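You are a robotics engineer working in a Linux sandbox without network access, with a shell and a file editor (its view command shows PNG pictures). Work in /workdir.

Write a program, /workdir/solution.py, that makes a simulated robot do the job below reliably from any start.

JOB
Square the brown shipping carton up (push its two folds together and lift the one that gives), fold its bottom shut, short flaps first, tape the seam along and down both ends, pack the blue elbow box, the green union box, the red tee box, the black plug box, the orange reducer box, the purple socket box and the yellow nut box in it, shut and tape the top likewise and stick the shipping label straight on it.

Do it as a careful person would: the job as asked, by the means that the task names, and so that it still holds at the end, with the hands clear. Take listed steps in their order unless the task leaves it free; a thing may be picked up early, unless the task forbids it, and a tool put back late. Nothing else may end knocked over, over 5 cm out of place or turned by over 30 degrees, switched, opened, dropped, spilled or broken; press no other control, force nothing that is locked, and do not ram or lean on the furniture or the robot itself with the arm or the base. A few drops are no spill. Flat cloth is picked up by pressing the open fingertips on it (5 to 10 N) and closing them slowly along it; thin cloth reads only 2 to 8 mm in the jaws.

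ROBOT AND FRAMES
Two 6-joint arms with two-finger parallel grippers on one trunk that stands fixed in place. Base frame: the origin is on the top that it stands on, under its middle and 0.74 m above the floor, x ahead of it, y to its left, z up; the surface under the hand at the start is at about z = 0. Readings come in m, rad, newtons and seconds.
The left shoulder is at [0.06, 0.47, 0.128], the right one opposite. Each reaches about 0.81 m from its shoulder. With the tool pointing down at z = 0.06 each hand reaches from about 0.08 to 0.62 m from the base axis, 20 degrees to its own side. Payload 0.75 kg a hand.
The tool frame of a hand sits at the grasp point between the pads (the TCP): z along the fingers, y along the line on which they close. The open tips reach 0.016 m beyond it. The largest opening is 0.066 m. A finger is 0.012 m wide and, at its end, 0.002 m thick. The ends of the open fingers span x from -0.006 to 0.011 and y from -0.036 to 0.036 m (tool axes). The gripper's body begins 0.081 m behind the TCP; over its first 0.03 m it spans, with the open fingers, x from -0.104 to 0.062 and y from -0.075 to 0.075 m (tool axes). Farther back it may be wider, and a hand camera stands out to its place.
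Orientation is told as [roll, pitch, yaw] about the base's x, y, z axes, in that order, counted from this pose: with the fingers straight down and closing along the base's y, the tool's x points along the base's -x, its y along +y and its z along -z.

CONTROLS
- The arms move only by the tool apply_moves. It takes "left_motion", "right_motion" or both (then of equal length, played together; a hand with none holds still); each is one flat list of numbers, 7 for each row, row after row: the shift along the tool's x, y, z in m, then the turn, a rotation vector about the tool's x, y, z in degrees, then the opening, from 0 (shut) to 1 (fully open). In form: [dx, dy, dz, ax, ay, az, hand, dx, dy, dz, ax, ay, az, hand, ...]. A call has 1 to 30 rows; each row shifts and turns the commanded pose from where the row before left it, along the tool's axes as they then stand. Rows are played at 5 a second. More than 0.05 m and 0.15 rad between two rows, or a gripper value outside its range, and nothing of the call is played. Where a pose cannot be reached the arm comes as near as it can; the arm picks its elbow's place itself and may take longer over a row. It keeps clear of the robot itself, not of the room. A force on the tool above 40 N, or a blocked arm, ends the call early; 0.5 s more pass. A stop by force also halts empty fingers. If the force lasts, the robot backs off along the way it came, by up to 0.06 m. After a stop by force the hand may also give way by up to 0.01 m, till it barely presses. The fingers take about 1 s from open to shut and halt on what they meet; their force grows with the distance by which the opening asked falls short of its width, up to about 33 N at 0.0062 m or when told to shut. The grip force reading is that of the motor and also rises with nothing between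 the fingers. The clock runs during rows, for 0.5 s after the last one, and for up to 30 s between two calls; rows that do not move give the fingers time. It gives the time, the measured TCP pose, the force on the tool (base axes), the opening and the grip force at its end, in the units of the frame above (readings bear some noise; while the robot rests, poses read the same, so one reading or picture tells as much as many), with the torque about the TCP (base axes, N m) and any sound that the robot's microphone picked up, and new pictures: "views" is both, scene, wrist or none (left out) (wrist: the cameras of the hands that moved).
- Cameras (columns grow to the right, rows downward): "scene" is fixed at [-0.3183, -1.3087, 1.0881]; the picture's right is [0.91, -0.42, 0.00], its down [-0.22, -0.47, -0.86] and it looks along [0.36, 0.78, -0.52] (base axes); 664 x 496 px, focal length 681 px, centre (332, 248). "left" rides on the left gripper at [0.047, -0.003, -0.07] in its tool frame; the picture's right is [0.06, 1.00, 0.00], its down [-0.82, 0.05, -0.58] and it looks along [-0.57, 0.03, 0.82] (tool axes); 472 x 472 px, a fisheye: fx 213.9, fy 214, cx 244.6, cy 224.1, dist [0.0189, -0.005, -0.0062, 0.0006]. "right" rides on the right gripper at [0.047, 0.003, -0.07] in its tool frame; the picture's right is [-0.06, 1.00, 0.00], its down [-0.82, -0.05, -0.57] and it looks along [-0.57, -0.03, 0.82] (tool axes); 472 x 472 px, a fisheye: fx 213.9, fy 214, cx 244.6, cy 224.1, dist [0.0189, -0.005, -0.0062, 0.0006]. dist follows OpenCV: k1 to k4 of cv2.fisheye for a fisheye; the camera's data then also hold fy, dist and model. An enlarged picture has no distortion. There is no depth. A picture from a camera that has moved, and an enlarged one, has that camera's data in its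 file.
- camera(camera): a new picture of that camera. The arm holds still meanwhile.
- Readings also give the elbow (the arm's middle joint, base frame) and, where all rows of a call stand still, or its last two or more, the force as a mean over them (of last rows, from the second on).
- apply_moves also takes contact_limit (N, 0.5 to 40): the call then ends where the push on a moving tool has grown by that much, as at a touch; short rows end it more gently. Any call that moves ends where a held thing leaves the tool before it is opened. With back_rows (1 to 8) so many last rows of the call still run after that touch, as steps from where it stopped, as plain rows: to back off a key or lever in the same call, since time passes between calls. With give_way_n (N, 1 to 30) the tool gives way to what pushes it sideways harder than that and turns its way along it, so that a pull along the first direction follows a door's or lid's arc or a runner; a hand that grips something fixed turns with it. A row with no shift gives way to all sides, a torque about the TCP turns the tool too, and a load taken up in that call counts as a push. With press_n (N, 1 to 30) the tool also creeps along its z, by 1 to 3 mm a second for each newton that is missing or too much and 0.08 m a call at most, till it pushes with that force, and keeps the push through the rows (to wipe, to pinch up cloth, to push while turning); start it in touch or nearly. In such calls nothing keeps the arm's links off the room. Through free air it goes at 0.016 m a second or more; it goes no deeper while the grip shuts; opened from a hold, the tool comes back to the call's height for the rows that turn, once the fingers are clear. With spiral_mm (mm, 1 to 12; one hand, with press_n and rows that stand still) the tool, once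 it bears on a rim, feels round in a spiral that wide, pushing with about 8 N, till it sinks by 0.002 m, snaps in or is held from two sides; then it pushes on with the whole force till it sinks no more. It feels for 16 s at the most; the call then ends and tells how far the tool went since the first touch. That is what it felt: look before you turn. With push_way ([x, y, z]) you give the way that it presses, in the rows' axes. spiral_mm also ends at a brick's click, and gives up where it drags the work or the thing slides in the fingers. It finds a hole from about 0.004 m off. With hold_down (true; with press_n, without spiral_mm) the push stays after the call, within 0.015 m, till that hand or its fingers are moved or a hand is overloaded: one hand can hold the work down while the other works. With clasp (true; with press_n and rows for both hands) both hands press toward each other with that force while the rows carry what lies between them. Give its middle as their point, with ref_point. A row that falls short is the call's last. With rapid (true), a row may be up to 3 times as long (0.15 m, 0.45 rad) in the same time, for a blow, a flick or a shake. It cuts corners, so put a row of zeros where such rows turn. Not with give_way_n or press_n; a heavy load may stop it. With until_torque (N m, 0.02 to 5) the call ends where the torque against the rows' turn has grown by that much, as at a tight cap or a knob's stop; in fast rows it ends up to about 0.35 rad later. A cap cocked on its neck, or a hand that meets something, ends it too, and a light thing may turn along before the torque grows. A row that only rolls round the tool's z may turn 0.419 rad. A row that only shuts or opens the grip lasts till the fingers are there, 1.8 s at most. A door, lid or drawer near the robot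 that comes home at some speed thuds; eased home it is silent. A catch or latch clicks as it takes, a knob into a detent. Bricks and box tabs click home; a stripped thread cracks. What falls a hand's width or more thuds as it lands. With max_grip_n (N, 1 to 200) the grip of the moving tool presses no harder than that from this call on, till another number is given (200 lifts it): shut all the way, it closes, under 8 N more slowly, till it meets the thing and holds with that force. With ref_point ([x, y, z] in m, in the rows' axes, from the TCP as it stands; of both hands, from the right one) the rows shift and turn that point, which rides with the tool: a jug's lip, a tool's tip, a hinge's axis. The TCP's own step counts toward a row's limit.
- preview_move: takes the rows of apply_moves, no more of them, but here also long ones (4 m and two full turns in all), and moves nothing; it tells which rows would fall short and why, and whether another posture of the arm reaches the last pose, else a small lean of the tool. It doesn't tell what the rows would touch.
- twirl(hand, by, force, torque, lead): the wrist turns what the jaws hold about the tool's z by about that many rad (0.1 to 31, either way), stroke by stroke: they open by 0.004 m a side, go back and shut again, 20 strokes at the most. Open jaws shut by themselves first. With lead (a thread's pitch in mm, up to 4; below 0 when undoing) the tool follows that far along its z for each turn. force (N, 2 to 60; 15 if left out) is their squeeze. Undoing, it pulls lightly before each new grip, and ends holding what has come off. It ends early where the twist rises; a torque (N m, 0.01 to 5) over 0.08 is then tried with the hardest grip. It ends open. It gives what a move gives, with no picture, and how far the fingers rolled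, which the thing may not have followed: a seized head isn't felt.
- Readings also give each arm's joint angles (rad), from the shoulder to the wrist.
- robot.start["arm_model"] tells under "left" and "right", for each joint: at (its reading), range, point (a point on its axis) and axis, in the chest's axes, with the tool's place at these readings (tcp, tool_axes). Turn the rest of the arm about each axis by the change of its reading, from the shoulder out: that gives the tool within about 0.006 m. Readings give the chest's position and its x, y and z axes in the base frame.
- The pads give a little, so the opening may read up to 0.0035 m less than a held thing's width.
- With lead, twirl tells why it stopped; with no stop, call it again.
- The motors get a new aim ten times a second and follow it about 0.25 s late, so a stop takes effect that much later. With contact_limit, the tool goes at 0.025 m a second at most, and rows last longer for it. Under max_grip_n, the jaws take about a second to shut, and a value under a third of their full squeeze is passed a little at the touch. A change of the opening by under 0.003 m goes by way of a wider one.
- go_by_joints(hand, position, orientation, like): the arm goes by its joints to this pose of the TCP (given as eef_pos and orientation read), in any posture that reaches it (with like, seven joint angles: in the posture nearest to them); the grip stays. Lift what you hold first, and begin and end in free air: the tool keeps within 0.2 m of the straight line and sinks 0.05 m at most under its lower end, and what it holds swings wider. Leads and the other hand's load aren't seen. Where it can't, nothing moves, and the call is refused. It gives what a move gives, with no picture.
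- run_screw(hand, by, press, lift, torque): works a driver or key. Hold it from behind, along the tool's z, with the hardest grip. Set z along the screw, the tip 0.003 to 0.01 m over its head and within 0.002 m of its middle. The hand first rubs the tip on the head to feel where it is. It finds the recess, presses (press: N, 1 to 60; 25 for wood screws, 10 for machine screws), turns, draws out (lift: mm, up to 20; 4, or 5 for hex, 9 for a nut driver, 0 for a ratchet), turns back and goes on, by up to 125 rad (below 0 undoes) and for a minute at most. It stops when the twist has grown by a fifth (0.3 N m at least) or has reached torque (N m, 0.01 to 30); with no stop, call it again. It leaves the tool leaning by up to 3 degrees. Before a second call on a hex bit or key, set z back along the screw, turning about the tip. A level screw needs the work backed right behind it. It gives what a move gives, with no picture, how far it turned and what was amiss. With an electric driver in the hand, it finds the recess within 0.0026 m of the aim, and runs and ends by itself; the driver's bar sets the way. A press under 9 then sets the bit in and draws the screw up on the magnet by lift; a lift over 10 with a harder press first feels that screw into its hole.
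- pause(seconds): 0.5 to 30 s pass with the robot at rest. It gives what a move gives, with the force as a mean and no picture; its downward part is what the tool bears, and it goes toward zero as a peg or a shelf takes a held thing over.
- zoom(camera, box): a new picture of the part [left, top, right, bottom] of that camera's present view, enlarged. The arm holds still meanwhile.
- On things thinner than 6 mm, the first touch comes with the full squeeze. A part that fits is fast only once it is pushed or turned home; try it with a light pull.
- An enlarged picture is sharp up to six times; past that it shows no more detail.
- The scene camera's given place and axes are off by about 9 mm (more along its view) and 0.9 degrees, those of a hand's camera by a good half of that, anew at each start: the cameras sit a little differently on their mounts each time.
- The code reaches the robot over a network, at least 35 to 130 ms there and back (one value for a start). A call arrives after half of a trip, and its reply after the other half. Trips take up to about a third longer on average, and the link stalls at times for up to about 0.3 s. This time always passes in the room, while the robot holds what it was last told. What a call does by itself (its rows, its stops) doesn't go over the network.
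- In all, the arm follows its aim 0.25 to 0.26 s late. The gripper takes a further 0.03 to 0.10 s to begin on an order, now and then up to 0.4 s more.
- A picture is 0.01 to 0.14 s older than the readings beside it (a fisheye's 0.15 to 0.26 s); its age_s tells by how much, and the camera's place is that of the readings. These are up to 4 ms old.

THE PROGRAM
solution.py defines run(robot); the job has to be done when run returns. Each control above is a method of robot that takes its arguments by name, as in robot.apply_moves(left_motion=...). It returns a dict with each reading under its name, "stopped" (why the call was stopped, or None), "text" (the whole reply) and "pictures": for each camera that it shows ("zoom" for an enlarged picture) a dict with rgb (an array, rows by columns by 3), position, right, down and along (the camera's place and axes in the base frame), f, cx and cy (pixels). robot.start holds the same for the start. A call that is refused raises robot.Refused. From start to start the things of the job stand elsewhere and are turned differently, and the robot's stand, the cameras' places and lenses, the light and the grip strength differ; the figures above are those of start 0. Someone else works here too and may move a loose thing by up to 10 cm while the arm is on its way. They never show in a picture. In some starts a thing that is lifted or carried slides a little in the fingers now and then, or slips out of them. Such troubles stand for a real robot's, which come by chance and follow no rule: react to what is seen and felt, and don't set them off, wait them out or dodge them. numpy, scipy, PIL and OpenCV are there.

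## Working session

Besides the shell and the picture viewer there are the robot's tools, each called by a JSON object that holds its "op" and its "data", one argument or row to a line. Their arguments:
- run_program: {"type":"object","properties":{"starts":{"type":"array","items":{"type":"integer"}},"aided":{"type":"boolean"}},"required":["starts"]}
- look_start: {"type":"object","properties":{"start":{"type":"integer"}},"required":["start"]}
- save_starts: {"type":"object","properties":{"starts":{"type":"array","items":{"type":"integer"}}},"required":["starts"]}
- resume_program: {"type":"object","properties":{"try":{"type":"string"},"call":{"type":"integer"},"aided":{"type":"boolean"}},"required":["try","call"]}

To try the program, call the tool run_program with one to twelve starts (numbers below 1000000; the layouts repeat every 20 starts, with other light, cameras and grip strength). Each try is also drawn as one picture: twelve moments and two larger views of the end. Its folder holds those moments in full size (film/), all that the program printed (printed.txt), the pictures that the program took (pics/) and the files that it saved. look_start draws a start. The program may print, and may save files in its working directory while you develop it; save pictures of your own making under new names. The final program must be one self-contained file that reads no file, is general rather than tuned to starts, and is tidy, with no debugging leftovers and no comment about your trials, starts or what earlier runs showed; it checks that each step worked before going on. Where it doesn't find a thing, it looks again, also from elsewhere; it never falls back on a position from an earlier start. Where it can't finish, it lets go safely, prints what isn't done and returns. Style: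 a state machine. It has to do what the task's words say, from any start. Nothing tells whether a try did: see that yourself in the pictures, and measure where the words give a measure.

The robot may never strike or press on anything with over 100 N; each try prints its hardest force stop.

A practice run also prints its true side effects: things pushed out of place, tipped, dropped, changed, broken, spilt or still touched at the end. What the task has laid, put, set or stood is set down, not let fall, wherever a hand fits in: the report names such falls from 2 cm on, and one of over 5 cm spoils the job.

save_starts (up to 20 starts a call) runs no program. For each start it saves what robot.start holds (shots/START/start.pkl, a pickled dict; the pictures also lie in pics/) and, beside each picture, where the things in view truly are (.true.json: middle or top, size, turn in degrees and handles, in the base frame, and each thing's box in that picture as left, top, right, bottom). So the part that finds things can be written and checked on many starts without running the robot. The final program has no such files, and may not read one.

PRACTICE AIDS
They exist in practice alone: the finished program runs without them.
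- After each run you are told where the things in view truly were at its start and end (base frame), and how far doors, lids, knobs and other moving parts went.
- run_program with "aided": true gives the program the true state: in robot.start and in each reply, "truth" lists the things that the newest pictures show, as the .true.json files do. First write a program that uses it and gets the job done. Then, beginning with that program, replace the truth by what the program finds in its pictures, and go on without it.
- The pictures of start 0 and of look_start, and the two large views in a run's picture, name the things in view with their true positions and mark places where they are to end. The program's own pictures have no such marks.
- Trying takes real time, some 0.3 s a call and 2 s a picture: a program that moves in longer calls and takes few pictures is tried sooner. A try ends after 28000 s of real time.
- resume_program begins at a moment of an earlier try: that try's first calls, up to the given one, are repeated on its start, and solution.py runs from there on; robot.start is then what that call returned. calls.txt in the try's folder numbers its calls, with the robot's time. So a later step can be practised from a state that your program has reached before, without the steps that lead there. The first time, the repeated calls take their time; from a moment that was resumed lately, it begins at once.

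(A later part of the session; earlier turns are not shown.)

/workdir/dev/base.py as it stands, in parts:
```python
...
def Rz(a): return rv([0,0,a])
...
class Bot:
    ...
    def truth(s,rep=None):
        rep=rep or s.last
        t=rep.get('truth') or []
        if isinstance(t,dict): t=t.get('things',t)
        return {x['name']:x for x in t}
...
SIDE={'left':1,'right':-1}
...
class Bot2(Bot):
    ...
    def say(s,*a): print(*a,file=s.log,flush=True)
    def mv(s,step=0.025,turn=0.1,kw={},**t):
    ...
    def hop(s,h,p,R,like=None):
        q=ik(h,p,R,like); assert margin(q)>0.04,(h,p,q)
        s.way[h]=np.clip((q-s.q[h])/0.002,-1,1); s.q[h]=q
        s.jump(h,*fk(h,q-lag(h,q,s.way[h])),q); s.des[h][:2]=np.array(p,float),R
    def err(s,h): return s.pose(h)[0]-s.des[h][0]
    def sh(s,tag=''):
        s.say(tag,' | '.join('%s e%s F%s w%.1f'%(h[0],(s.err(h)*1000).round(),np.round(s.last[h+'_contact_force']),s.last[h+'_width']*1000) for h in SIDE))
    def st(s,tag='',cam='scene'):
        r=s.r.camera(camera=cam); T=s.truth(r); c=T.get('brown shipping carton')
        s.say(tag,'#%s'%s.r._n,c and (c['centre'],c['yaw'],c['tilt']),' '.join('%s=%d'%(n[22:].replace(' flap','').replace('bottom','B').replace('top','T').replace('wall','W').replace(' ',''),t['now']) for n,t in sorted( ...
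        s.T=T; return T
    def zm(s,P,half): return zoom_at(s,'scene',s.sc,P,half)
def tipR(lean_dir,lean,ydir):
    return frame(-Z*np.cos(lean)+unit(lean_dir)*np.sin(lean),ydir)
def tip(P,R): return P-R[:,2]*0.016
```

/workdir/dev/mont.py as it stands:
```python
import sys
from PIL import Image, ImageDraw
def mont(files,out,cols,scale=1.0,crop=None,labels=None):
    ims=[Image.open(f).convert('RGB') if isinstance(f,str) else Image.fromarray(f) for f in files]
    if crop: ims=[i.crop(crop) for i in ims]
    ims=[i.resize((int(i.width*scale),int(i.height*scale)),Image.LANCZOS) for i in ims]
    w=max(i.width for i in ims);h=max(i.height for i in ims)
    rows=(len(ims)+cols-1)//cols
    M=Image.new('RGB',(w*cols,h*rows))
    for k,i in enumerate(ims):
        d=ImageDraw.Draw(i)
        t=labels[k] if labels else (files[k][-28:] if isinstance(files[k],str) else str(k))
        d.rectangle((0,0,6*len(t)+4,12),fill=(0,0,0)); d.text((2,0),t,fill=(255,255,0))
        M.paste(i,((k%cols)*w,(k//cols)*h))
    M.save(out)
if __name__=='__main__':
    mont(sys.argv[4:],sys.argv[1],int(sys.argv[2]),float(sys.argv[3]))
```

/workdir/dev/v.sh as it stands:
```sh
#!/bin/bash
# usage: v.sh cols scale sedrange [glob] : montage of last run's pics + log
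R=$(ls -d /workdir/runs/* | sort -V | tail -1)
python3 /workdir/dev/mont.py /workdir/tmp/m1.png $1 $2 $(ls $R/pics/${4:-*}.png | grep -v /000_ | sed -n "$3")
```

```bash
cd /workdir; cat $(ls -d runs/* | tail -1)/log.txt; dev/v.sh 3 0.8 '4,12p'
```

```text
 l e[-1. -0. -1.] F[ 2. -0.  6.] w66.1 | r e[-0. -0. -0.] F[ 2. -0.  6.] w66.0
 l e[-1. -1.  1.] F[ 3. -1.  5.] w66.1 | r e[-1. -1.  0.] F[3. 0. 6.] w66.0
 l e[-2.  1. -1.] F[-7.  8.  2.] w66.1 | r e[-1. -1. -1.] F[-9. -6.  3.] w66.0
 #6 ([0.308, 0.052, 0.002], -83.0, 0) backW=178 leftB=0 leftW=2 rightB=0 rightT=0 rightW=2
-0.003 l e[-1.  1. -0.] F[-6.  8.  2.] w66.1 | r e[ 0. -2. -1.] F[-8. -6.  3.] w66.0
-0.003 #8 ([0.309, 0.058, 0.002], -84.0, 0) backW=178 leftB=0 leftT=0 leftW=2 rightT=0 rightW=2
-0.008 l e[-1.  1. -0.] F[-7.  9.  3.] w66.1 | r e[ 0. -3. -1.] F[-9. -9.  3.] w66.0
-0.008 #10 ([0.309, 0.061, 0.002], -85.0, 0) backW=178 leftB=0 leftT=0 leftW=2 rightT=0 rightW=2
-0.013 l e[-1.  1. -0.] F[-7.  9.  4.] w66.1 | r e[ 3. -7. -1.] F[ -6. -16.   8.] w66.0
-0.013 #12 ([0.31, 0.061, 0.002], -85.0, 0) backW=178 leftB=0 leftT=0 leftW=2 rightT=0 rightW=2
-0.018 l e[-1.  2. -0.] F[-9. 13.  7.] w66.1 | r e[  5. -10.  -1.] F[ -8. -19.   7.] w66.0
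-0.018 #14 ([0.309, 0.063, 0.002], -85.0, 0) backW=178 leftB=0 leftT=0 leftW=2 rightT=0 rightW=2
5 l e[-1.  2. -0.] F[-8. 14.  6.] w66.1 | r e[  2. -10.  -5.] F[  2. -12. -11.] w65.9
5 #16 ([0.31, 0.063, 0.003], -85.0, 1) backW=178 leftB=0 leftT=0 leftW=2 rightT=0 rightW=2
10 l e[-1.  2. -0.] F[-7. 14.  8.] w66.1 | r e[  3. -11.  -5.] F[  1. -12. -10.] w65.9
10 #18 ([0.31, 0.064, 0.006], -84.0, 2) backW=178 leftB=0 leftT=0 leftW=2 rightT=0 rightW=2
20 l e[-1.  3. -1.] F[-8. 15.  8.] w66.1 | r e[  6. -14.  -4.] F[  1. -15.  -9.] w65.9
20 #20 ([0.311, 0.065, 0.013], -84.0, 6) backW=178 leftB=0 leftT=0 leftW=2 rightT=0 rightW=2
35 l e[-0.  4. -0.] F[-6. 17. 11.] w66.1 | r e[ 11. -22.  -3.] F[  4. -24.  -4.] w65.9
35 #22 ([0.312, 0.067, 0.022], -84.0, 11) backW=178 leftB=0 leftT=0 leftW=2 rightT=0 rightW=2
50 l e[ 1.  6. -0.] F[1. 0. 4.] w65.6 | r e[0. 0. 0.] F[2. 0. 2.] w65.7
50 #24 ([0.315, 0.072, 0.03], -82.0, 15) backW=178 leftB=0 leftT=0 leftW=2 rightT=0 rightW=2
70 l e[ 3. 13. -0.] F[2. 1. 4.] w65.6 | r e[0. 0. 0.] F[7. 3. 3.] w65.7
70 #26 ([0.317, 0.08, 0.035], -83.0, 18) backW=178 leftB=0 leftT=0 leftW=2 rightT=0 rightW=2
90 l e[ 6. 18. -0.] F[-0.  0.  5.] w65.5 | r e[0. 0. 0.] F[6. 4. 4.] w65.7
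90 #28 ([0.319, 0.086, 0.039], -83.0, 20) backW=178 leftB=0 leftT=0 leftW=2 rightT=0 rightW=2
```

View /workdir/tmp/m1.png

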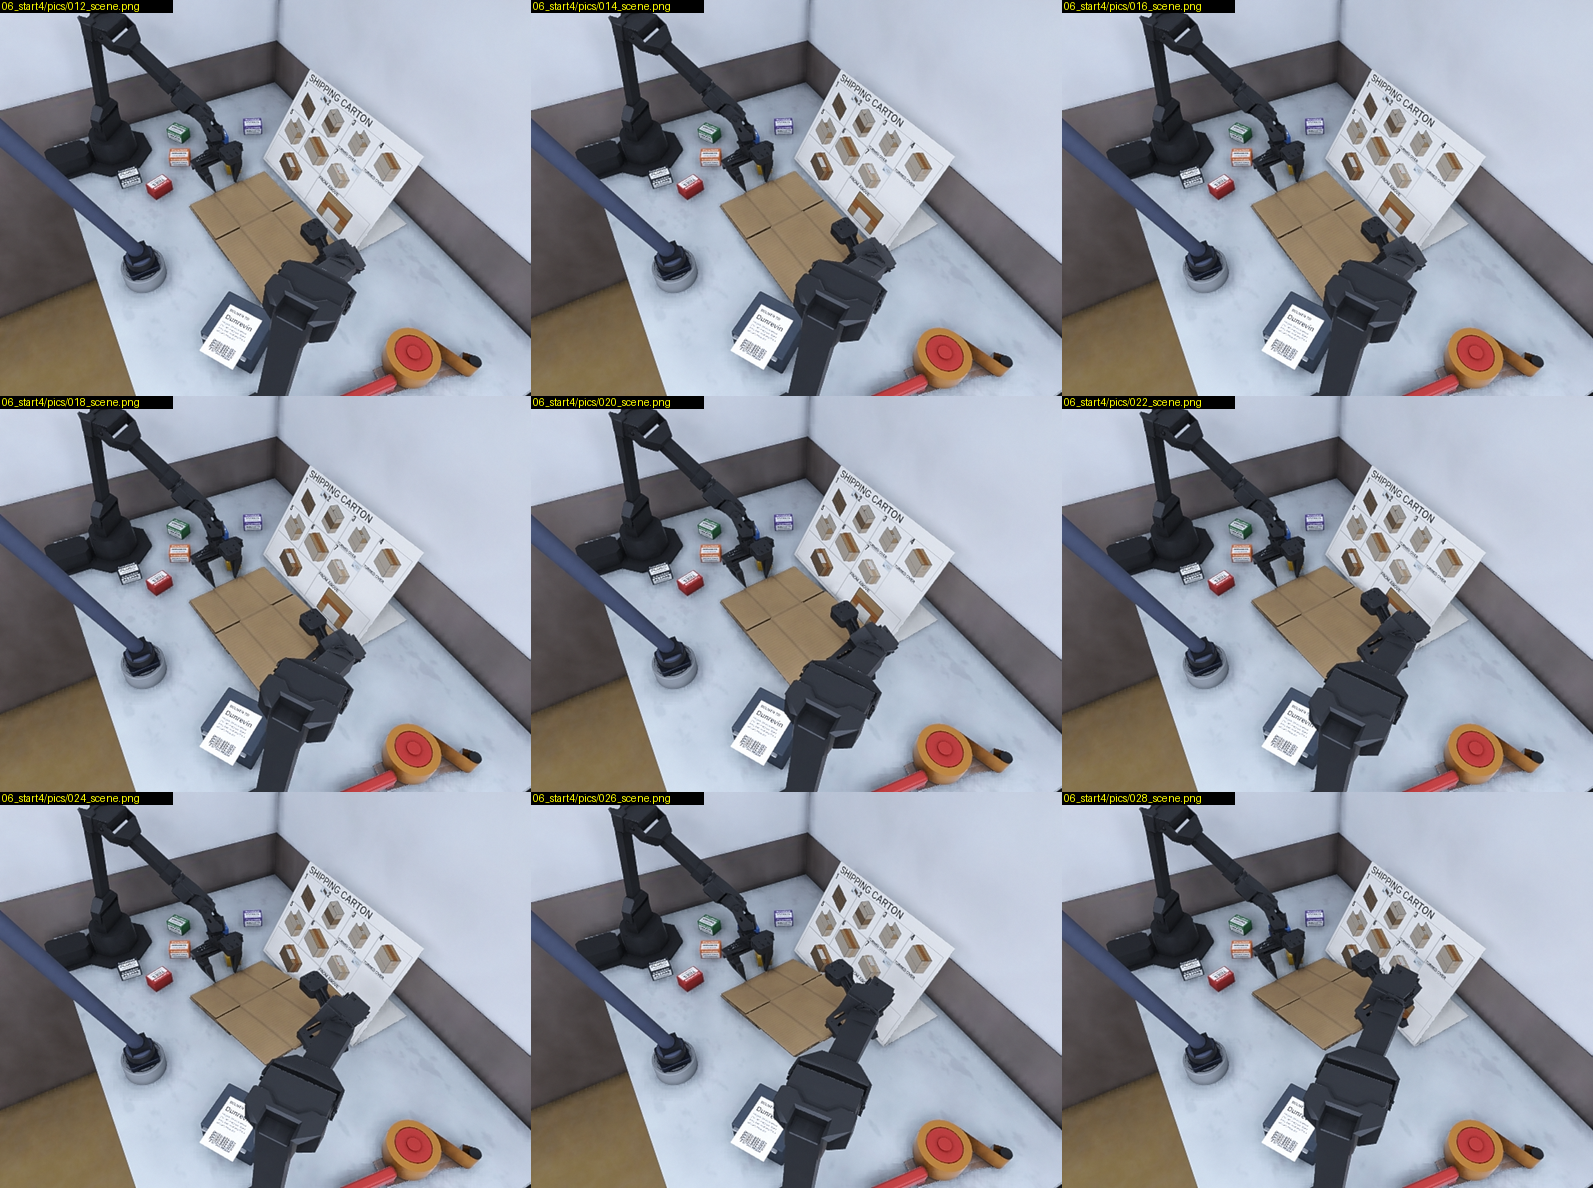

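```bash
cd /workdir; cat > dev/e2.py <<'E'
def run(robot):
    b=Bot2(robot); T=b.truth(); c=T['brown shipping carton']
    u=Rz(c['yaw']*D)@np.array([1.,0,0]); v=np.array([-u[1],u[0],0]); C0=np.array([*c['centre'][:2],0])
    A=C0-0.11*u; B=C0+0.11*u; C=C0+0.26*u
    RL=tipR(u,35*D,-u); RR=tipR(-u,0*D,-v)
    b.mv(left=[(None,None,0)])
    b.hop('left',tip(A-0.01*u+0.08*Z,RL),RL); b.hop('right',tip(C+0.02*u+0.08*Z,RR),RR); b.sh()
    b.mv(left=[(tip(A-0.006*u+0.01*Z,RL),)],right=[(tip(C+0.02*u+0.004*Z,RR),)]); b.sh()
    for z in (0.006,0.003,0.0,-0.003):
        b.mv(left=[(tip(A-0.006*u+z*Z,RL),)]); b.sh(z)
    b.zm(A+0.01*Z,0.04)
    for d in (0.004,-0.008,-0.016,-0.022):
        b.mv(right=[(tip(C+d*u+0.004*Z,RR),)],step=0.005); b.sh(d); b.st(d)
    b.zm(A+0.01*Z,0.04)
    for a in (5,10,20,35):
        P=B+0.128*(np.cos(a*D)*u+np.sin(a*D)*Z)
        b.mv(right=[(tip(P,RR),)],step=0.008); b.sh(a); b.st(a)
    b.zm(A+0.01*Z,0.04)
E
cat dev/base.py dev/e2.py > solution.py
```

```text
(no output)
```

{"op": "run_program", "data": {
  "starts": [4],
  "aided": true
}}

```text
start 4: the program ran to its end; ended at 20 s after 27 calls; force stops 0; side effects: order carton back is still touched; order carton is still touched; order carton left is still touched; picture: runs/007_start4/film.png
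truly, at the start (base frame, m): brown shipping carton middle [0.308, 0.052, 0.002], turned -83.0 degrees; blue elbow box middle [0.357, 0.365, 0.018], turned 173.0 degrees; brown shipping carton inside top [0.263, 0.047, 0.079], turned -83.0 degrees; green union box middle [0.259, 0.45, 0.018], turned -59.0 degrees; red tee box middle [0.125, 0.249, 0.018], turned -162.0 degrees; black plug box middle [0.062, 0.328, 0.018], turned -2.0 degrees; orange reducer box middle [0.221, 0.338, 0.018], turned -26.0 degrees; purple socket box middle [0.484, 0.371, 0.018], turned -23.0 degrees; yellow nut box middle [0.349, 0.243, 0.018], turned 74.0 degrees; shipping label middle [0.102, -0.268, 0.075], turned -58.0 degrees; red tape gun middle [0.375, -0.471, 0.029], turned -7.0 degrees; label feeder middle [0.124, -0.254, 0.038], turned -58.0 degrees; brown shipping carton right wall middle [0.329, -0.132, 0.004], turned to 2.0 degrees (shut 90.0, open 0.0); brown shipping carton right top flap middle [0.413, -0.122, 0.004], turned to -0.0 degrees (shut 90.0, open 0.0); brown shipping carton right bottom flap middle [0.245, -0.141, 0.004], turned to -0.0 degrees (shut 90.0, open 0.0); brown shipping carton back wall middle [0.325, -0.097, 0.011], turned to 178.0 degrees (shut 90.0, open 0.0)
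truly, at the end (base frame, m): brown shipping carton middle [0.312, 0.058, 0.009], turned -82.0 degrees; blue elbow box middle [0.357, 0.365, 0.018], turned 173.0 degrees; brown shipping carton inside top [0.268, 0.054, 0.086], turned -82.0 degrees; green union box middle [0.259, 0.45, 0.018], turned -59.0 degrees; red tee box middle [0.125, 0.249, 0.018], turned -162.0 degrees; black plug box middle [0.062, 0.328, 0.018], turned -2.0 degrees; orange reducer box middle [0.221, 0.338, 0.018], turned -26.0 degrees; purple socket box middle [0.484, 0.371, 0.018], turned -23.0 degrees; yellow nut box middle [0.349, 0.243, 0.018], turned 74.0 degrees; shipping label middle [0.102, -0.268, 0.075], turned -58.0 degrees; brown shipping carton left wall middle [0.306, 0.101, 0.041], turned to 23.3 degrees (shut 90.0, open 0.0); brown shipping carton right wall middle [0.336, -0.119, 0.043], turned to 23.3 degrees (shut 90.0, open 0.0); brown shipping carton left bottom flap middle [0.222, 0.089, 0.041], turned to 0.0 degrees (shut 90.0, open 0.0); brown shipping carton back wall middle [0.331, -0.076, 0.075], turned to 156.7 degrees (shut 90.0, open 0.0); brown shipping carton right top flap middle [0.42, -0.107, 0.043], turned to 0.1 degrees (shut 90.0, open 0.0); brown shipping carton left top flap middle [0.39, 0.112, 0.041], turned to 0.0 degrees (shut 90.0, open 0.0)
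truly, parts that move: brown shipping carton right wall turns from 90 (shut) to 0 (open) degrees: 2 at the start, 2 to 23.3 on the way, 23.3 at the end; brown shipping carton right top flap turns from 90 (shut) to 0 (open) degrees: -0 at the start, -0 to 0.1 on the way, 0.1 at the end; brown shipping carton right bottom flap turns from 90 (shut) to 0 (open) degrees: -0 at the start, -0 to -0 on the way, 0 at the end; brown shipping carton back wall turns from 90 (shut) to 0 (open) degrees: 178 at the start, 156.7 to 178 on the way, 156.7 at the end; brown shipping carton left wall turns from 90 (shut) to 0 (open) degrees: 2 at the start, 2 to 23.3 on the way, 23.3 at the end; brown shipping carton left bottom flap turns from 90 (shut) to 0 (open) degrees: 0 at the start, 0 to 0 on the way, 0 at the end; brown shipping carton left top flap turns from 90 (shut) to 0 (open) degrees: 0 at the start, 0 to 0 on the way, 0 at the end; brown shipping carton front bottom flap turns from 90 (shut) to 0 (open) degrees: 0 at the start, 0 to 0 on the way, 0 at the end
```

```bash
cd /workdir; cat $(ls -d runs/* | tail -1)/log.txt; dev/v.sh 3 0.8 '1,3p' '*zoom'
```

```text
 l e[-0. -0. -1.] F[2. 0. 6.] w0.0 | r e[-1.  1. -0.] F[2. 2. 7.] w66.0
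 l e[-1. -0.  0.] F[ 3. -0.  5.] w0.0 | r e[-1.  2.  1.] F[3. 1. 5.] w66.0
0.006 l e[-2. -1. -0.] F[ 2. -1.  6.] w0.0 | r e[-2.  2. -1.] F[3. 2. 6.] w66.0
0.003 l e[-1. -1. -0.] F[ 3. -2.  6.] w0.0 | r e[-2.  2. -1.] F[1. 1. 5.] w66.0
0.0 l e[-1. -1.  2.] F[0. 4. 9.] w0.0 | r e[-2.  2. -1.] F[1. 0. 4.] w66.0
-0.003 l e[-1. -1.  5.] F[-2.  7. 16.] w0.0 | r e[-2.  2. -1.] F[1. 0. 6.] w66.0
0.004 l e[-1. -1.  4.] F[-3.  7. 15.] w0.0 | r e[-0.  1. -0.] F[-9. -9. -0.] w66.0
0.004 #12 ([0.308, 0.055, 0.002], -83.0, 0) backW=178 leftB=0 leftW=2 rightB=0 rightT=0 rightW=2
-0.008 l e[-1. -1.  4.] F[-2.  6. 15.] w0.0 | r e[ 1. -9. -1.] F[-10. -20.   3.] w66.0
-0.008 #14 ([0.309, 0.056, 0.002], -84.0, 0) backW=178 leftB=0 leftW=2 rightB=0 rightT=0 rightW=2
-0.016 l e[-1. -1.  4.] F[-3.  5. 15.] w0.0 | r e[  3. -15.  -3.] F[ -6. -22.   4.] w66.0
-0.016 #16 ([0.309, 0.058, 0.004], -84.0, 1) backW=178 leftB=0 leftW=2 rightB=0 rightT=0 rightW=2
-0.022 l e[-1. -1.  4.] F[-4.  7. 15.] w0.0 | r e[  5. -21.  -3.] F[-11. -32.   5.] w66.0
-0.022 #18 ([0.31, 0.058, 0.004], -83.0, 1) backW=178 leftB=0 leftW=2 rightB=0 rightT=0 rightW=2
5 l e[-1. -1.  4.] F[-3.  6. 16.] w0.0 | r e[  5. -21.  -9.] F[  1. -22.  -9.] w66.0
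5 #21 ([0.309, 0.058, 0.004], -83.0, 1) backW=178 leftB=0 leftW=2 rightB=0 rightT=0 rightW=2
10 l e[-1. -1.  4.] F[-2.  6. 15.] w0.0 | r e[  6. -22.  -7.] F[  1. -24.  -9.] w66.0
10 #23 ([0.31, 0.058, 0.008], -83.0, 1) backW=178 leftB=0 leftW=2 rightB=0 rightT=0 rightW=2
20 l e[-1. -1.  4.] F[-3.  6. 15.] w0.0 | r e[ 11. -25.  -5.] F[  1. -26.  -8.] w66.0
20 #25 ([0.311, 0.059, 0.015], -83.0, 5) backW=178 leftB=0 leftW=2 rightB=0 rightT=0 rightW=2
35 l e[-1. -1.  4.] F[-3.  6. 16.] w0.0 | r e[ 19. -33.  -1.] F[  7. -32.  -0.] w66.0
35 #27 ([0.313, 0.061, 0.025], -82.0, 10) backW=178 leftB=0 leftW=2 rightB=0 rightT=0 rightW=2
```

View /workdir/tmp/m1.png

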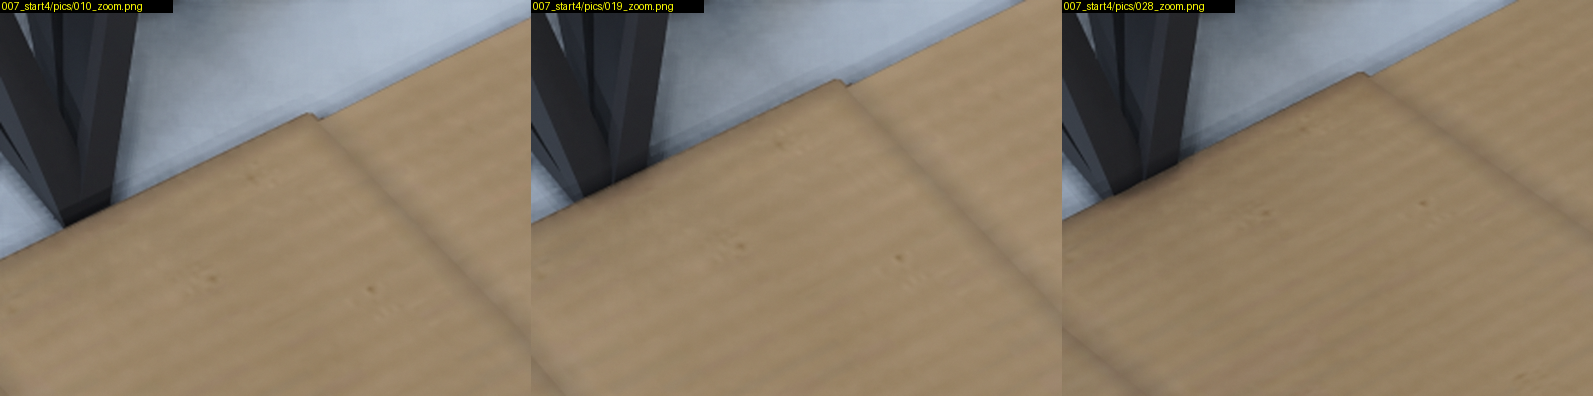

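```bash
cd /workdir; cat >> dev/base.py <<'E'
def _brief(s,tag=''):
    T=s.truth(); c=T.get('brown shipping carton')
    s.say(tag,'t%.1f'%s.last['time_s'],' '.join('%s e%s F%s'%(h[0],(s.err(h)*1000).round().astype(int),np.round(s.last[h+'_contact_force']).astype(int)) for h in SIDE),c and (c['centre'],c['yaw'],c['tilt']),[t['now'] for n,t in sorted(T.items()) if n.endswith('wall')][-1:])
Bot2.br=_brief
E
cat > dev/e2.py <<'E'
def run(robot):
    b=Bot2(robot)
    def wall():
        return max([min(t['now'],180-t['now']) for n,t in b.truth().items() if n.endswith('wall')]+[0])
    for name,lz,mk in (('wedge/wedge',(-0.001,0.002),lambda u,v:(tipR(u,35*D,-u),0,tipR(-u,35*D,u),0)),
                 ('wedge/wedge high',(0.004,0.008),lambda u,v:(tipR(u,35*D,-u),0,tipR(-u,35*D,u),0)),
                 ('vert/vert',(0.004,0.003),lambda u,v:(tipR(u,0*D,v),0,tipR(-u,0*D,-v),0))):
        T=b.st(name); c=T['brown shipping carton']
        u=Rz(c['yaw']*D)@np.array([1.,0,0]); v=np.array([-u[1],u[0],0]); C0=np.array([*c['centre'][:2],0])
        A=C0-0.11*u; B=C0+0.11*u; C=C0+0.26*u
        RL,gl,RR,gr=mk(u,v)
        b.mv(left=[(None,None,gl)],right=[(None,None,gr)])
        b.hop('left',tip(A-0.01*u+0.08*Z,RL),RL); b.hop('right',tip(C+0.02*u+0.08*Z,RR),RR)
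        b.mv(left=[(tip(A-0.012*u+lz[0]*Z,RL),)],right=[(tip(C+0.02*u+lz[1]*Z,RR),)]); b.br()
        for d,z in ((0.0,0),(-0.012,0),(-0.022,0),(-0.022,0.015),(-0.022,0.03),(-0.03,0.03),(-0.038,0.03),(-0.044,0.03),(-0.046,0.06)):
            b.mv(right=[(tip(C+d*u+(lz[1]+z)*Z,RR),)],step=0.005); b.last=robot.pause(seconds=2); b.br((d,z))
            if wall()>8: break
        b.st()
        b.mv(right=[(tip(C-0.02*u+0.004*Z,RR),),(tip(C+0.03*u+0.004*Z,RR),),(tip(C+0.03*u+0.1*Z,RR),)],step=0.01)
        b.mv(left=[(tip(A-0.02*u+0.1*Z,RL),)]); b.br('released')
        if wall()>3: break
E
cat dev/base.py dev/e2.py > solution.py
```

```text
(no output)
```

{"op": "run_program", "data": {
  "starts": [4],
  "aided": true
}}

```text
start 4: the program crashed; ended at 38 s after 21 calls; force stops 0; side effects: order carton is still touched; order carton right is still touched; picture: runs/008_start4/film.png
truly, at the start (base frame, m): brown shipping carton middle [0.308, 0.052, 0.002], turned -83.0 degrees; blue elbow box middle [0.357, 0.365, 0.018], turned 173.0 degrees; brown shipping carton inside top [0.263, 0.047, 0.079], turned -83.0 degrees; green union box middle [0.259, 0.45, 0.018], turned -59.0 degrees; red tee box middle [0.125, 0.249, 0.018], turned -162.0 degrees; black plug box middle [0.062, 0.328, 0.018], turned -2.0 degrees; orange reducer box middle [0.221, 0.338, 0.018], turned -26.0 degrees; purple socket box middle [0.484, 0.371, 0.018], turned -23.0 degrees; yellow nut box middle [0.349, 0.243, 0.018], turned 74.0 degrees; shipping label middle [0.102, -0.268, 0.075], turned -58.0 degrees; red tape gun middle [0.375, -0.471, 0.029], turned -7.0 degrees; label feeder middle [0.124, -0.254, 0.038], turned -58.0 degrees; brown shipping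 carton right wall middle [0.329, -0.132, 0.004], turned to 2.0 degrees (shut 90.0, open 0.0); brown shipping carton right top flap middle [0.413, -0.122, 0.004], turned to -0.0 degrees (shut 90.0, open 0.0); brown shipping carton right bottom flap middle [0.245, -0.141, 0.004], turned to -0.0 degrees (shut 90.0, open 0.0); brown shipping carton back wall middle [0.325, -0.097, 0.011], turned to 178.0 degrees (shut 90.0, open 0.0)
truly, at the end (base frame, m): brown shipping carton middle [0.309, 0.071, 0.009], turned -81.0 degrees; blue elbow box middle [0.357, 0.365, 0.018], turned 173.0 degrees; brown shipping carton inside top [0.263, 0.07, 0.086], turned -81.0 degrees; green union box middle [0.259, 0.45, 0.018], turned -59.0 degrees; red tee box middle [0.125, 0.249, 0.018], turned -162.0 degrees; black plug box middle [0.062, 0.328, 0.018], turned -2.0 degrees; orange reducer box middle [0.221, 0.338, 0.018], turned -26.0 degrees; purple socket box middle [0.484, 0.371, 0.018], turned -23.0 degrees; yellow nut box middle [0.349, 0.243, 0.018], turned 74.0 degrees; shipping label middle [0.102, -0.268, 0.075], turned -58.0 degrees; brown shipping carton left wall middle [0.303, 0.106, 0.014], turned to 2.0 degrees (shut 90.0, open 0.0); brown shipping carton right wall middle [0.336, -0.111, 0.025], turned to 2.0 degrees (shut 90.0, open 0.0); brown shipping carton left top flap middle [0.387, 0.119, 0.014], turned to 0.0 degrees (shut 90.0, open 0.0); brown shipping carton right top flap middle [0.42, -0.098, 0.025], turned to -0.0 degrees (shut 90.0, open 0.0); brown shipping carton back wall middle [0.331, -0.076, 0.029], turned to 178.0 degrees (shut 90.0, open 0.0); brown shipping carton left bottom flap middle [0.219, 0.094, 0.013], turned to 0.0 degrees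 (shut 90.0, open 0.0)
truly, parts that move: brown shipping carton right wall turns from 90 (shut) to 0 (open) degrees: 2 at the start, 2 to 2 on the way, 2 at the end; brown shipping carton right top flap turns from 90 (shut) to 0 (open) degrees: -0 at the start, -0 to -0 on the way, -0 at the end; brown shipping carton right bottom flap turns from 90 (shut) to 0 (open) degrees: -0 at the start, -0 to -0 on the way, -0 at the end; brown shipping carton back wall turns from 90 (shut) to 0 (open) degrees: 178 at the start, 178 to 178 on the way, 178 at the end; brown shipping carton left wall turns from 90 (shut) to 0 (open) degrees: 2 at the start, 2 to 2 on the way, 2 at the end; brown shipping carton left top flap turns from 90 (shut) to 0 (open) degrees: 0 at the start, 0 to 0 on the way, 0 at the end; brown shipping carton left bottom flap turns from 90 (shut) to 0 (open) degrees: 0 at the start, 0 to 0 on the way, 0 at the end; brown shipping carton front top flap turns from 90 (shut) to 0 (open) degrees: 0 at the start, 0 to 0 on the way, 0 at the end
Traceback (most recent call last):
  File "solution.py", line 187, in run
    b.mv(right=[(tip(C+d*u+(lz[1]+z)*Z,RR),)],step=0.005); b.last=robot.pause(seconds=2); b.br((d,z))
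    ~~~~^^^^^^^^^^^^^^^^^^^^^^^^^^^^^^^^^^^^^^^^^^^^^^^^^
  File "solution.py", line 144, in mv
    if margin(q)<0.04: raise RuntimeError(f'ik {h} {p} {q}')
                       ^^^^^^^^^^^^^^^^^^^^^^^^^^^^^^^^^^^^^
RuntimeError: ik right [ 0.3353 -0.1704  0.0622] [0.5713 0.1711 2.0755 0.8187 0.786  3.0265]
```

```bash
cd /workdir; cat $(ls -d runs/* | tail -1)/log.txt
```

```text
wedge/wedge #2 ([0.308, 0.052, 0.002], -83.0, 0) backW=178 rightB=0 rightT=0 rightW=2
 t8.0 l e[0 2 2] F[-2  3 12] r e[-1  0  0] F[3 0 5] ([0.308, 0.052, 0.002], -83.0, 0) [2.0]
(0.0, 0) t12.2 l e[0 2 2] F[-1  4 14] r e[ 2  0 -1] F[-3 -3  4] ([0.307, 0.054, 0.002], -83.0, 0) [2.0]
(-0.012, 0) t15.9 l e[0 2 2] F[-1  4 13] r e[ 0  0 -1] F[-7 -6  5] ([0.305, 0.065, 0.002], -83.0, 0) [2.0]
(-0.022, 0) t19.6 l e[1 4 3] F[-2  6 14] r e[ 6 -7 -2] F[ -6 -18   5] ([0.305, 0.067, 0.002], -82.0, 0) [2.0]
(-0.022, 0.015) t23.4 l e[2 4 3] F[-2  6 13] r e[ 5 -7 -3] F[ 3 -9 -8] ([0.305, 0.067, 0.006], -82.0, 2) [2.0]
(-0.022, 0.03) t27.2 l e[2 4 3] F[-2  5 12] r e[ 3 -6 -3] F[ 2 -8 -8] ([0.304, 0.067, 0.011], -83.0, 5) [2.0]
(-0.03, 0.03) t30.8 l e[2 4 2] F[-3  9 14] r e[  8 -13  -4] F[ -5 -21   4] ([0.306, 0.068, 0.01], -82.0, 4) [2.0]
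(-0.038, 0.03) t34.4 l e[3 6 2] F[-4 12 17] r e[ 13 -19  -5] F[ -3 -28   5] ([0.307, 0.07, 0.01], -81.0, 4) [2.0]
(-0.044, 0.03) t38.0 l e[4 7 2] F[-4 16 18] r e[ 15 -23  -6] F[ -2 -33   4] ([0.309, 0.071, 0.009], -81.0, 4) [2.0]
```

```bash
cd /workdir; cat > dev/e2.py <<'E'
def run(robot):
    b=Bot2(robot)
    def wall():
        return max([min(t['now'],180-t['now']) for n,t in b.truth().items() if n.endswith('wall')]+[0])
    for name,lz,mk in (
                 ('overhang/overhang',(0.003,0.002),lambda u,v:(tipR(u,-5*D,v),0,tipR(-u,-10*D,-v),1)),
                 ('vert/vert',(0.003,0.002),lambda u,v:(tipR(u,3*D,v),0,tipR(-u,8*D,-v),1)),
                 ('wedge/overhang',(-0.001,0.002),lambda u,v:(tipR(u,35*D,-u),0,tipR(-u,-5*D,-v),1)),
                 ('wedge/wedge high',(0.004,0.008),lambda u,v:(tipR(u,35*D,-u),0,tipR(-u,35*D,-u),0)),
                 ):
        T=b.st(name); c=T['brown shipping carton']
        u=Rz(c['yaw']*D)@np.array([1.,0,0]); v=np.array([-u[1],u[0],0]); C0=np.array([*c['centre'][:2],0])
        A=C0-0.11*u; B=C0+0.11*u; C=C0+0.26*u
        RL,gl,RR,gr=mk(u,v)
        b.mv(left=[(None,None,gl)],right=[(None,None,gr)])
        b.hop('left',tip(A-0.015*u+0.08*Z,RL),RL); b.hop('right',tip(C+0.025*u+0.08*Z,RR),RR)
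        b.mv(left=[(tip(A-0.014*u+0.02*Z,RL),),(tip(A-0.014*u+(lz[0]+0.003)*Z,RL),),(tip(A+0.0*u+(lz[0]+0.003)*Z,RL),),(tip(A+0.0*u+lz[0]*Z,RL),)],right=[(tip(C+0.025*u+lz[1]*Z,RR),)]); b.br()
        for d,z in ((-0.005,0),(-0.015,0.01),(-0.025,0.03),(-0.033,0.04),(-0.041,0.06)):
            b.mv(right=[(tip(C+d*u+(lz[1]+z)*Z,RR),)],step=0.005); b.last=robot.pause(seconds=1); b.br((d,z))
            if wall()>8: break
        if wall()>8: b.st(); break
        b.mv(right=[(tip(C-0.01*u+0.004*Z,RR),),(tip(C+0.03*u+0.004*Z,RR),),(tip(C+0.03*u+0.1*Z,RR),)],step=0.01)
        b.mv(left=[(tip(A-0.01*u+0.1*Z,RL),)]); b.br('released')
E
cat dev/base.py dev/e2.py > solution.py
```

```text
(no output)
```

{"op": "run_program", "data": {
  "starts": [4],
  "aided": true
}}

```text
start 4: the program ran to its end; ended at 74 s after 48 calls; force stops 0; side effects: order carton is still touched; order carton back is still touched; oc box nut is still touched; picture: runs/009_start4/film.png
truly, at the start (base frame, m): brown shipping carton middle [0.308, 0.052, 0.002], turned -83.0 degrees; blue elbow box middle [0.357, 0.365, 0.018], turned 173.0 degrees; brown shipping carton inside top [0.263, 0.047, 0.079], turned -83.0 degrees; green union box middle [0.259, 0.45, 0.018], turned -59.0 degrees; red tee box middle [0.125, 0.249, 0.018], turned -162.0 degrees; black plug box middle [0.062, 0.328, 0.018], turned -2.0 degrees; orange reducer box middle [0.221, 0.338, 0.018], turned -26.0 degrees; purple socket box middle [0.484, 0.371, 0.018], turned -23.0 degrees; yellow nut box middle [0.349, 0.243, 0.018], turned 74.0 degrees; shipping label middle [0.102, -0.268, 0.075], turned -58.0 degrees; red tape gun middle [0.375, -0.471, 0.029], turned -7.0 degrees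; label feeder middle [0.124, -0.254, 0.038], turned -58.0 degrees; brown shipping carton right wall middle [0.329, -0.132, 0.004], turned to 2.0 degrees (shut 90.0, open 0.0); brown shipping carton right top flap middle [0.413, -0.122, 0.004], turned to -0.0 degrees (shut 90.0, open 0.0); brown shipping carton right bottom flap middle [0.245, -0.141, 0.004], turned to -0.0 degrees (shut 90.0, open 0.0); brown shipping carton back wall middle [0.325, -0.097, 0.011], turned to 178.0 degrees (shut 90.0, open 0.0)
truly, at the end (base frame, m): brown shipping carton middle [0.319, 0.056, 0.002], turned -83.0 degrees; blue elbow box middle [0.357, 0.365, 0.018], turned 173.0 degrees; brown shipping carton inside top [0.275, 0.051, 0.079], turned -83.0 degrees; green union box middle [0.259, 0.45, 0.018], turned -59.0 degrees; red tee box middle [0.125, 0.249, 0.018], turned -162.0 degrees; black plug box middle [0.062, 0.328, 0.018], turned -2.0 degrees; orange reducer box middle [0.221, 0.338, 0.018], turned -26.0 degrees; purple socket box middle [0.484, 0.371, 0.018], turned -23.0 degrees; yellow nut box middle [0.35, 0.243, 0.018], turned 74.0 degrees; shipping label middle [0.102, -0.268, 0.075], turned -58.0 degrees; brown shipping carton left wall middle [0.315, 0.095, 0.028], turned to 17.6 degrees (shut 90.0, open 0.0); brown shipping carton right wall middle [0.34, -0.125, 0.025], turned to 17.6 degrees (shut 90.0, open 0.0); brown shipping carton back wall middle [0.336, -0.086, 0.051], turned to 162.4 degrees (shut 90.0, open 0.0); brown shipping carton right bottom flap middle [0.256, -0.134, 0.024], turned to -0.0 degrees (shut 90.0, open 0.0); brown shipping carton left bottom flap middle [0.23, 0.085, 0.028], turned to 0.0 degrees (shut 90.0, open 0.0); brown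 shipping carton left top flap middle [0.399, 0.105, 0.028], turned to 0.0 degrees (shut 90.0, open 0.0)
truly, parts that move: brown shipping carton right wall turns from 90 (shut) to 0 (open) degrees: 2 at the start, 2 to 17.6 on the way, 17.6 at the end; brown shipping carton right top flap turns from 90 (shut) to 0 (open) degrees: -0 at the start, -0 to -0 on the way, -0 at the end; brown shipping carton right bottom flap turns from 90 (shut) to 0 (open) degrees: -0 at the start, -0 to -0 on the way, -0 at the end; brown shipping carton back wall turns from 90 (shut) to 0 (open) degrees: 178 at the start, 162.4 to 178 on the way, 162.4 at the end; brown shipping carton left wall turns from 90 (shut) to 0 (open) degrees: 2 at the start, 2 to 17.6 on the way, 17.6 at the end; brown shipping carton left bottom flap turns from 90 (shut) to 0 (open) degrees: 0 at the start, 0 to 0 on the way, 0 at the end; brown shipping carton left top flap turns from 90 (shut) to 0 (open) degrees: 0 at the start, 0 to 0 on the way, 0 at the end; brown shipping carton front bottom flap turns from 90 (shut) to 0 (open) degrees: 0 at the start, 0 to 0.1 on the way, 0.1 at the end
```

```bash
cd /workdir; cat $(ls -d runs/* | tail -1)/log.txt
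```

```text
overhang/overhang #2 ([0.308, 0.052, 0.002], -83.0, 0) backW=178 rightB=0 rightT=0 rightW=2
 t7.0 l e[0 4 0] F[-7 12  7] r e[-1  0 -1] F[2 2 6] ([0.308, 0.052, 0.002], -83.0, 0) [2.0]
(-0.005, 0) t10.4 l e[0 5 0] F[-5 12  9] r e[  3 -14   0] F[-10 -25   6] ([0.309, 0.052, 0.002], -83.0, 0) [2.0]
(-0.015, 0.01) t13.2 l e[3 9 0] F[-3 16 13] r e[  5 -18  -4] F[ -9 -29   1] ([0.311, 0.057, 0.004], -84.0, 1) [2.0]
(-0.025, 0.03) t16.4 l e[ 5 12 -1] F[-3 17 16] r e[ 10 -23  -3] F[  1 -25  -7] ([0.313, 0.06, 0.01], -83.0, 4) [2.0]
(-0.033, 0.04) t19.3 l e[ 5 14 -1] F[-2 20 16] r e[ 14 -27  -3] F[  0 -33  -4] ([0.314, 0.062, 0.013], -83.0, 6) [2.0]
(-0.041, 0.06) t22.5 l e[ 6 16 -1] F[-3 21 19] r e[ 17 -30   1] F[  2 -34  -2] ([0.315, 0.065, 0.02], -83.0, 10) [2.0]
released t28.7 l e[0 0 0] F[-1  0 -9] r e[2 1 0] F[ 0  0 -8] ([0.31, 0.051, 0.002], -83.0, 0) [2.0]
vert/vert #19 ([0.31, 0.051, 0.002], -83.0, 0) backW=178 leftB=0 leftT=0 leftW=2 rightB=0 rightW=2
 t33.9 l e[-3  3 -2] F[-6 10  5] r e[ 0 -1 -1] F[2 1 6] ([0.31, 0.05, 0.002], -83.0, 0) [2.0]
(-0.005, 0) t37.3 l e[-2  3 -2] F[-4  8  7] r e[  3 -10   0] F[ -8 -18   5] ([0.311, 0.05, 0.002], -83.0, 0) [2.0]
(-0.015, 0.01) t40.1 l e[-1  6 -2] F[-4 12 11] r e[  6 -16  -3] F[  1 -19  -7] ([0.313, 0.053, 0.004], -83.0, 1) [2.0]
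(-0.025, 0.03) t43.3 l e[ 0  8 -2] F[-2 15 14] r e[  8 -22  -5] F[  2 -23  -8] ([0.314, 0.056, 0.009], -83.0, 4) [2.0]
(-0.033, 0.04) t46.1 l e[ 1 11 -2] F[-2 18 16] r e[ 11 -27  -6] F[  3 -28  -7] ([0.315, 0.058, 0.012], -83.0, 5) [2.0]
(-0.041, 0.06) t49.3 l e[ 2 13 -2] F[-2 20 16] r e[ 15 -29  -4] F[  1 -30  -4] ([0.316, 0.061, 0.018], -83.0, 9) [2.0]
released t55.6 l e[2 1 0] F[-1  0 -9] r e[ 1 -1  0] F[ 0  1 -8] ([0.312, 0.051, 0.002], -84.0, 0) [2.0]
wedge/overhang #36 ([0.312, 0.051, 0.002], -84.0, 0) backW=178 leftB=0 leftT=0 leftW=2 rightT=0 rightW=2
 t61.2 l e[-1  2  2] F[-10  17  15] r e[-2 -1 -1] F[1 0 5] ([0.312, 0.051, 0.002], -84.0, 0) [2.0]
(-0.005, 0) t64.6 l e[0 2 3] F[-9 16 13] r e[  2 -11  -1] F[ -9 -22   4] ([0.314, 0.053, 0.002], -84.0, 0) [2.0]
(-0.015, 0.01) t67.4 l e[2 3 2] F[-7 19 14] r e[  6 -19  -3] F[ -7 -28   0] ([0.316, 0.054, 0.004], -84.0, 1) [2.0]
(-0.025, 0.03) t70.6 l e[4 5 2] F[-6 22 17] r e[ 10 -25  -4] F[  0 -26  -7] ([0.318, 0.056, 0.01], -84.0, 4) [2.0]
(-0.033, 0.04) t73.4 l e[5 5 2] F[-5 23 18] r e[ 13 -27  -1] F[  0 -31  -2] ([0.319, 0.056, 0.002], -83.0, 0) [17.6]
 #49 ([0.319, 0.056, 0.002], -83.0, 0) backW=162 leftB=0 leftT=0 leftW=17 rightB=0 rightW=17
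```

```bash
cd /workdir
cat > dev/e2.py <<'E'
def run(robot):
    b=Bot2(robot)
    def wall():
        return max([t['now'] if 'back' not in n else 180-t['now'] for n,t in b.truth().items() if n.endswith('wall')]+[0])
    T=b.st(); c=T['brown shipping carton']
    u=Rz(c['yaw']*D)@np.array([1.,0,0]); v=np.array([-u[1],u[0],0]); C0=np.array([*c['centre'][:2],0])
    A=C0-0.11*u; B=C0+0.11*u; C=C0+0.26*u
    RL,RR=tipR(u,30*D,-u),tipR(-u,35*D,-u)
    b.mv(left=[(None,None,0)],right=[(None,None,0)])
    b.hop('left',tip(A-0.015*u+0.08*Z,RL),RL); b.hop('right',tip(C+0.025*u+0.08*Z,RR),RR)
    b.mv(left=[(tip(A-0.012*u+0.02*Z,RL),),(tip(A-0.012*u-0.002*Z,RL),)],right=[(tip(C+0.03*u+0.02*Z,RR),),(tip(C+0.03*u-0.005*Z,RR),)]); b.br()
    z0=b.err('right')[2]-0.005
    for hz in (0.007,0.009,0.005):
        b.mv(right=[(tip(C+0.03*u+0.025*Z,RR),),(tip(C+0.03*u+(z0+hz)*Z,RR),)]); b.br(hz)
        for d,z in ((-0.005,0),(-0.015,0.0),(-0.02,0.015),(-0.026,0.025),(-0.032,0.035),(-0.04,0.045)):
            b.mv(right=[(tip(C+d*u+(z0+hz+z)*Z,RR),)],step=0.005); b.br((d,z))
            if wall()>8: break
        if wall()>8: break
        b.mv(right=[(tip(C-0.01*u+(z0+hz)*Z,RR),),(tip(C+0.03*u+(z0+hz)*Z,RR),)],step=0.01)
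    c=b.st()['brown shipping carton']; B=np.array([*c['centre'][:2],0])+0.11*u
    for a in (30,45,60,75,85):
        P=B+0.14*(np.cos(a*D)*u+np.sin(a*D)*Z)
        b.mv(right=[(tip(P,RR),)],step=0.008); b.br(a)
    b.st()
    for d in (0.02,0.04,0.07,0.1):
        b.mv(right=[(tip(P+d*u,RR),)],step=0.01); b.br(d)
    b.last=robot.pause(seconds=5); b.br()
    b.st()
E
cat dev/base.py dev/e2.py > solution.py
```

```text
(no output)
```

{"op": "run_program", "data": {
  "starts": [4],
  "aided": true
}}

```text
start 4: the program ran to its end; ended at 32 s after 23 calls; force stops 0; side effects: none; picture: runs/010_start4/film.png
truly, at the start (base frame, m): brown shipping carton middle [0.308, 0.052, 0.002], turned -83.0 degrees; blue elbow box middle [0.357, 0.365, 0.018], turned 173.0 degrees; brown shipping carton inside top [0.263, 0.047, 0.079], turned -83.0 degrees; green union box middle [0.259, 0.45, 0.018], turned -59.0 degrees; red tee box middle [0.125, 0.249, 0.018], turned -162.0 degrees; black plug box middle [0.062, 0.328, 0.018], turned -2.0 degrees; orange reducer box middle [0.221, 0.338, 0.018], turned -26.0 degrees; purple socket box middle [0.484, 0.371, 0.018], turned -23.0 degrees; yellow nut box middle [0.349, 0.243, 0.018], turned 74.0 degrees; shipping label middle [0.102, -0.268, 0.075], turned -58.0 degrees; red tape gun middle [0.375, -0.471, 0.029], turned -7.0 degrees; label feeder middle [0.124, -0.254, 0.038], turned -58.0 degrees; brown shipping carton right wall middle [0.329, -0.132, 0.004], turned to 2.0 degrees (shut 90.0, open 0.0); brown shipping carton right top flap middle [0.413, -0.122, 0.004], turned to -0.0 degrees (shut 90.0, open 0.0); brown shipping carton right bottom flap middle [0.245, -0.141, 0.004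], turned to -0.0 degrees (shut 90.0, open 0.0); brown shipping carton back wall middle [0.325, -0.097, 0.011], turned to 178.0 degrees (shut 90.0, open 0.0)
truly, at the end (base frame, m): brown shipping carton middle [0.306, 0.063, 0.002], turned -84.0 degrees; blue elbow box middle [0.357, 0.365, 0.018], turned 173.0 degrees; brown shipping carton inside top [0.262, 0.058, 0.079], turned -84.0 degrees; green union box middle [0.259, 0.45, 0.018], turned -59.0 degrees; red tee box middle [0.125, 0.249, 0.018], turned -162.0 degrees; black plug box middle [0.062, 0.328, 0.018], turned -2.0 degrees; orange reducer box middle [0.221, 0.338, 0.018], turned -26.0 degrees; purple socket box middle [0.484, 0.371, 0.018], turned -23.0 degrees; yellow nut box middle [0.349, 0.243, 0.018], turned 74.0 degrees; shipping label middle [0.102, -0.268, 0.075], turned -58.0 degrees; brown shipping carton left wall middle [0.302, 0.107, 0.041], turned to 28.4 degrees (shut 90.0, open 0.0); brown shipping carton left bottom flap middle [0.217, 0.099, 0.041], turned to 0.0 degrees (shut 90.0, open 0.0); brown shipping carton left top flap middle [0.386, 0.116, 0.041], turned to 0.0 degrees (shut 90.0, open 0.0); brown shipping carton back wall middle [0.319, -0.069, 0.077], turned to 151.6 degrees (shut 90.0, open 0.0); brown shipping carton right wall middle [0.323, -0.114, 0.038], turned to 28.4 degrees (shut 90.0, open 0.0); brown shipping carton front bottom flap middle [0.218, 0.054, 0.002], turned to 0.1 degrees (shut 90.0, open 0.0)
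truly, parts that move: brown shipping carton right wall turns from 90 (shut) to 0 (open) degrees: 2 at the start, 2 to 82.6 on the way, 28.4 at the end; brown shipping carton right top flap turns from 90 (shut) to 0 (open) degrees: -0 at the start, -0 to -0 on the way, -0 at the end; brown shipping carton right bottom flap turns from 90 (shut) to 0 (open) degrees: -0 at the start, -0 to -0 on the way, -0 at the end; brown shipping carton back wall turns from 90 (shut) to 0 (open) degrees: 178 at the start, 97.4 to 178 on the way, 151.6 at the end; brown shipping carton left wall turns from 90 (shut) to 0 (open) degrees: 2 at the start, 2 to 82.6 on the way, 28.4 at the end; brown shipping carton left top flap turns from 90 (shut) to 0 (open) degrees: 0 at the start, 0 to 0 on the way, 0 at the end; brown shipping carton left bottom flap turns from 90 (shut) to 0 (open) degrees: 0 at the start, 0 to 0 on the way, 0 at the end; brown shipping carton front top flap turns from 90 (shut) to 0 (open) degrees: 0 at the start, 0 to 0 on the way, 0 at the end
```

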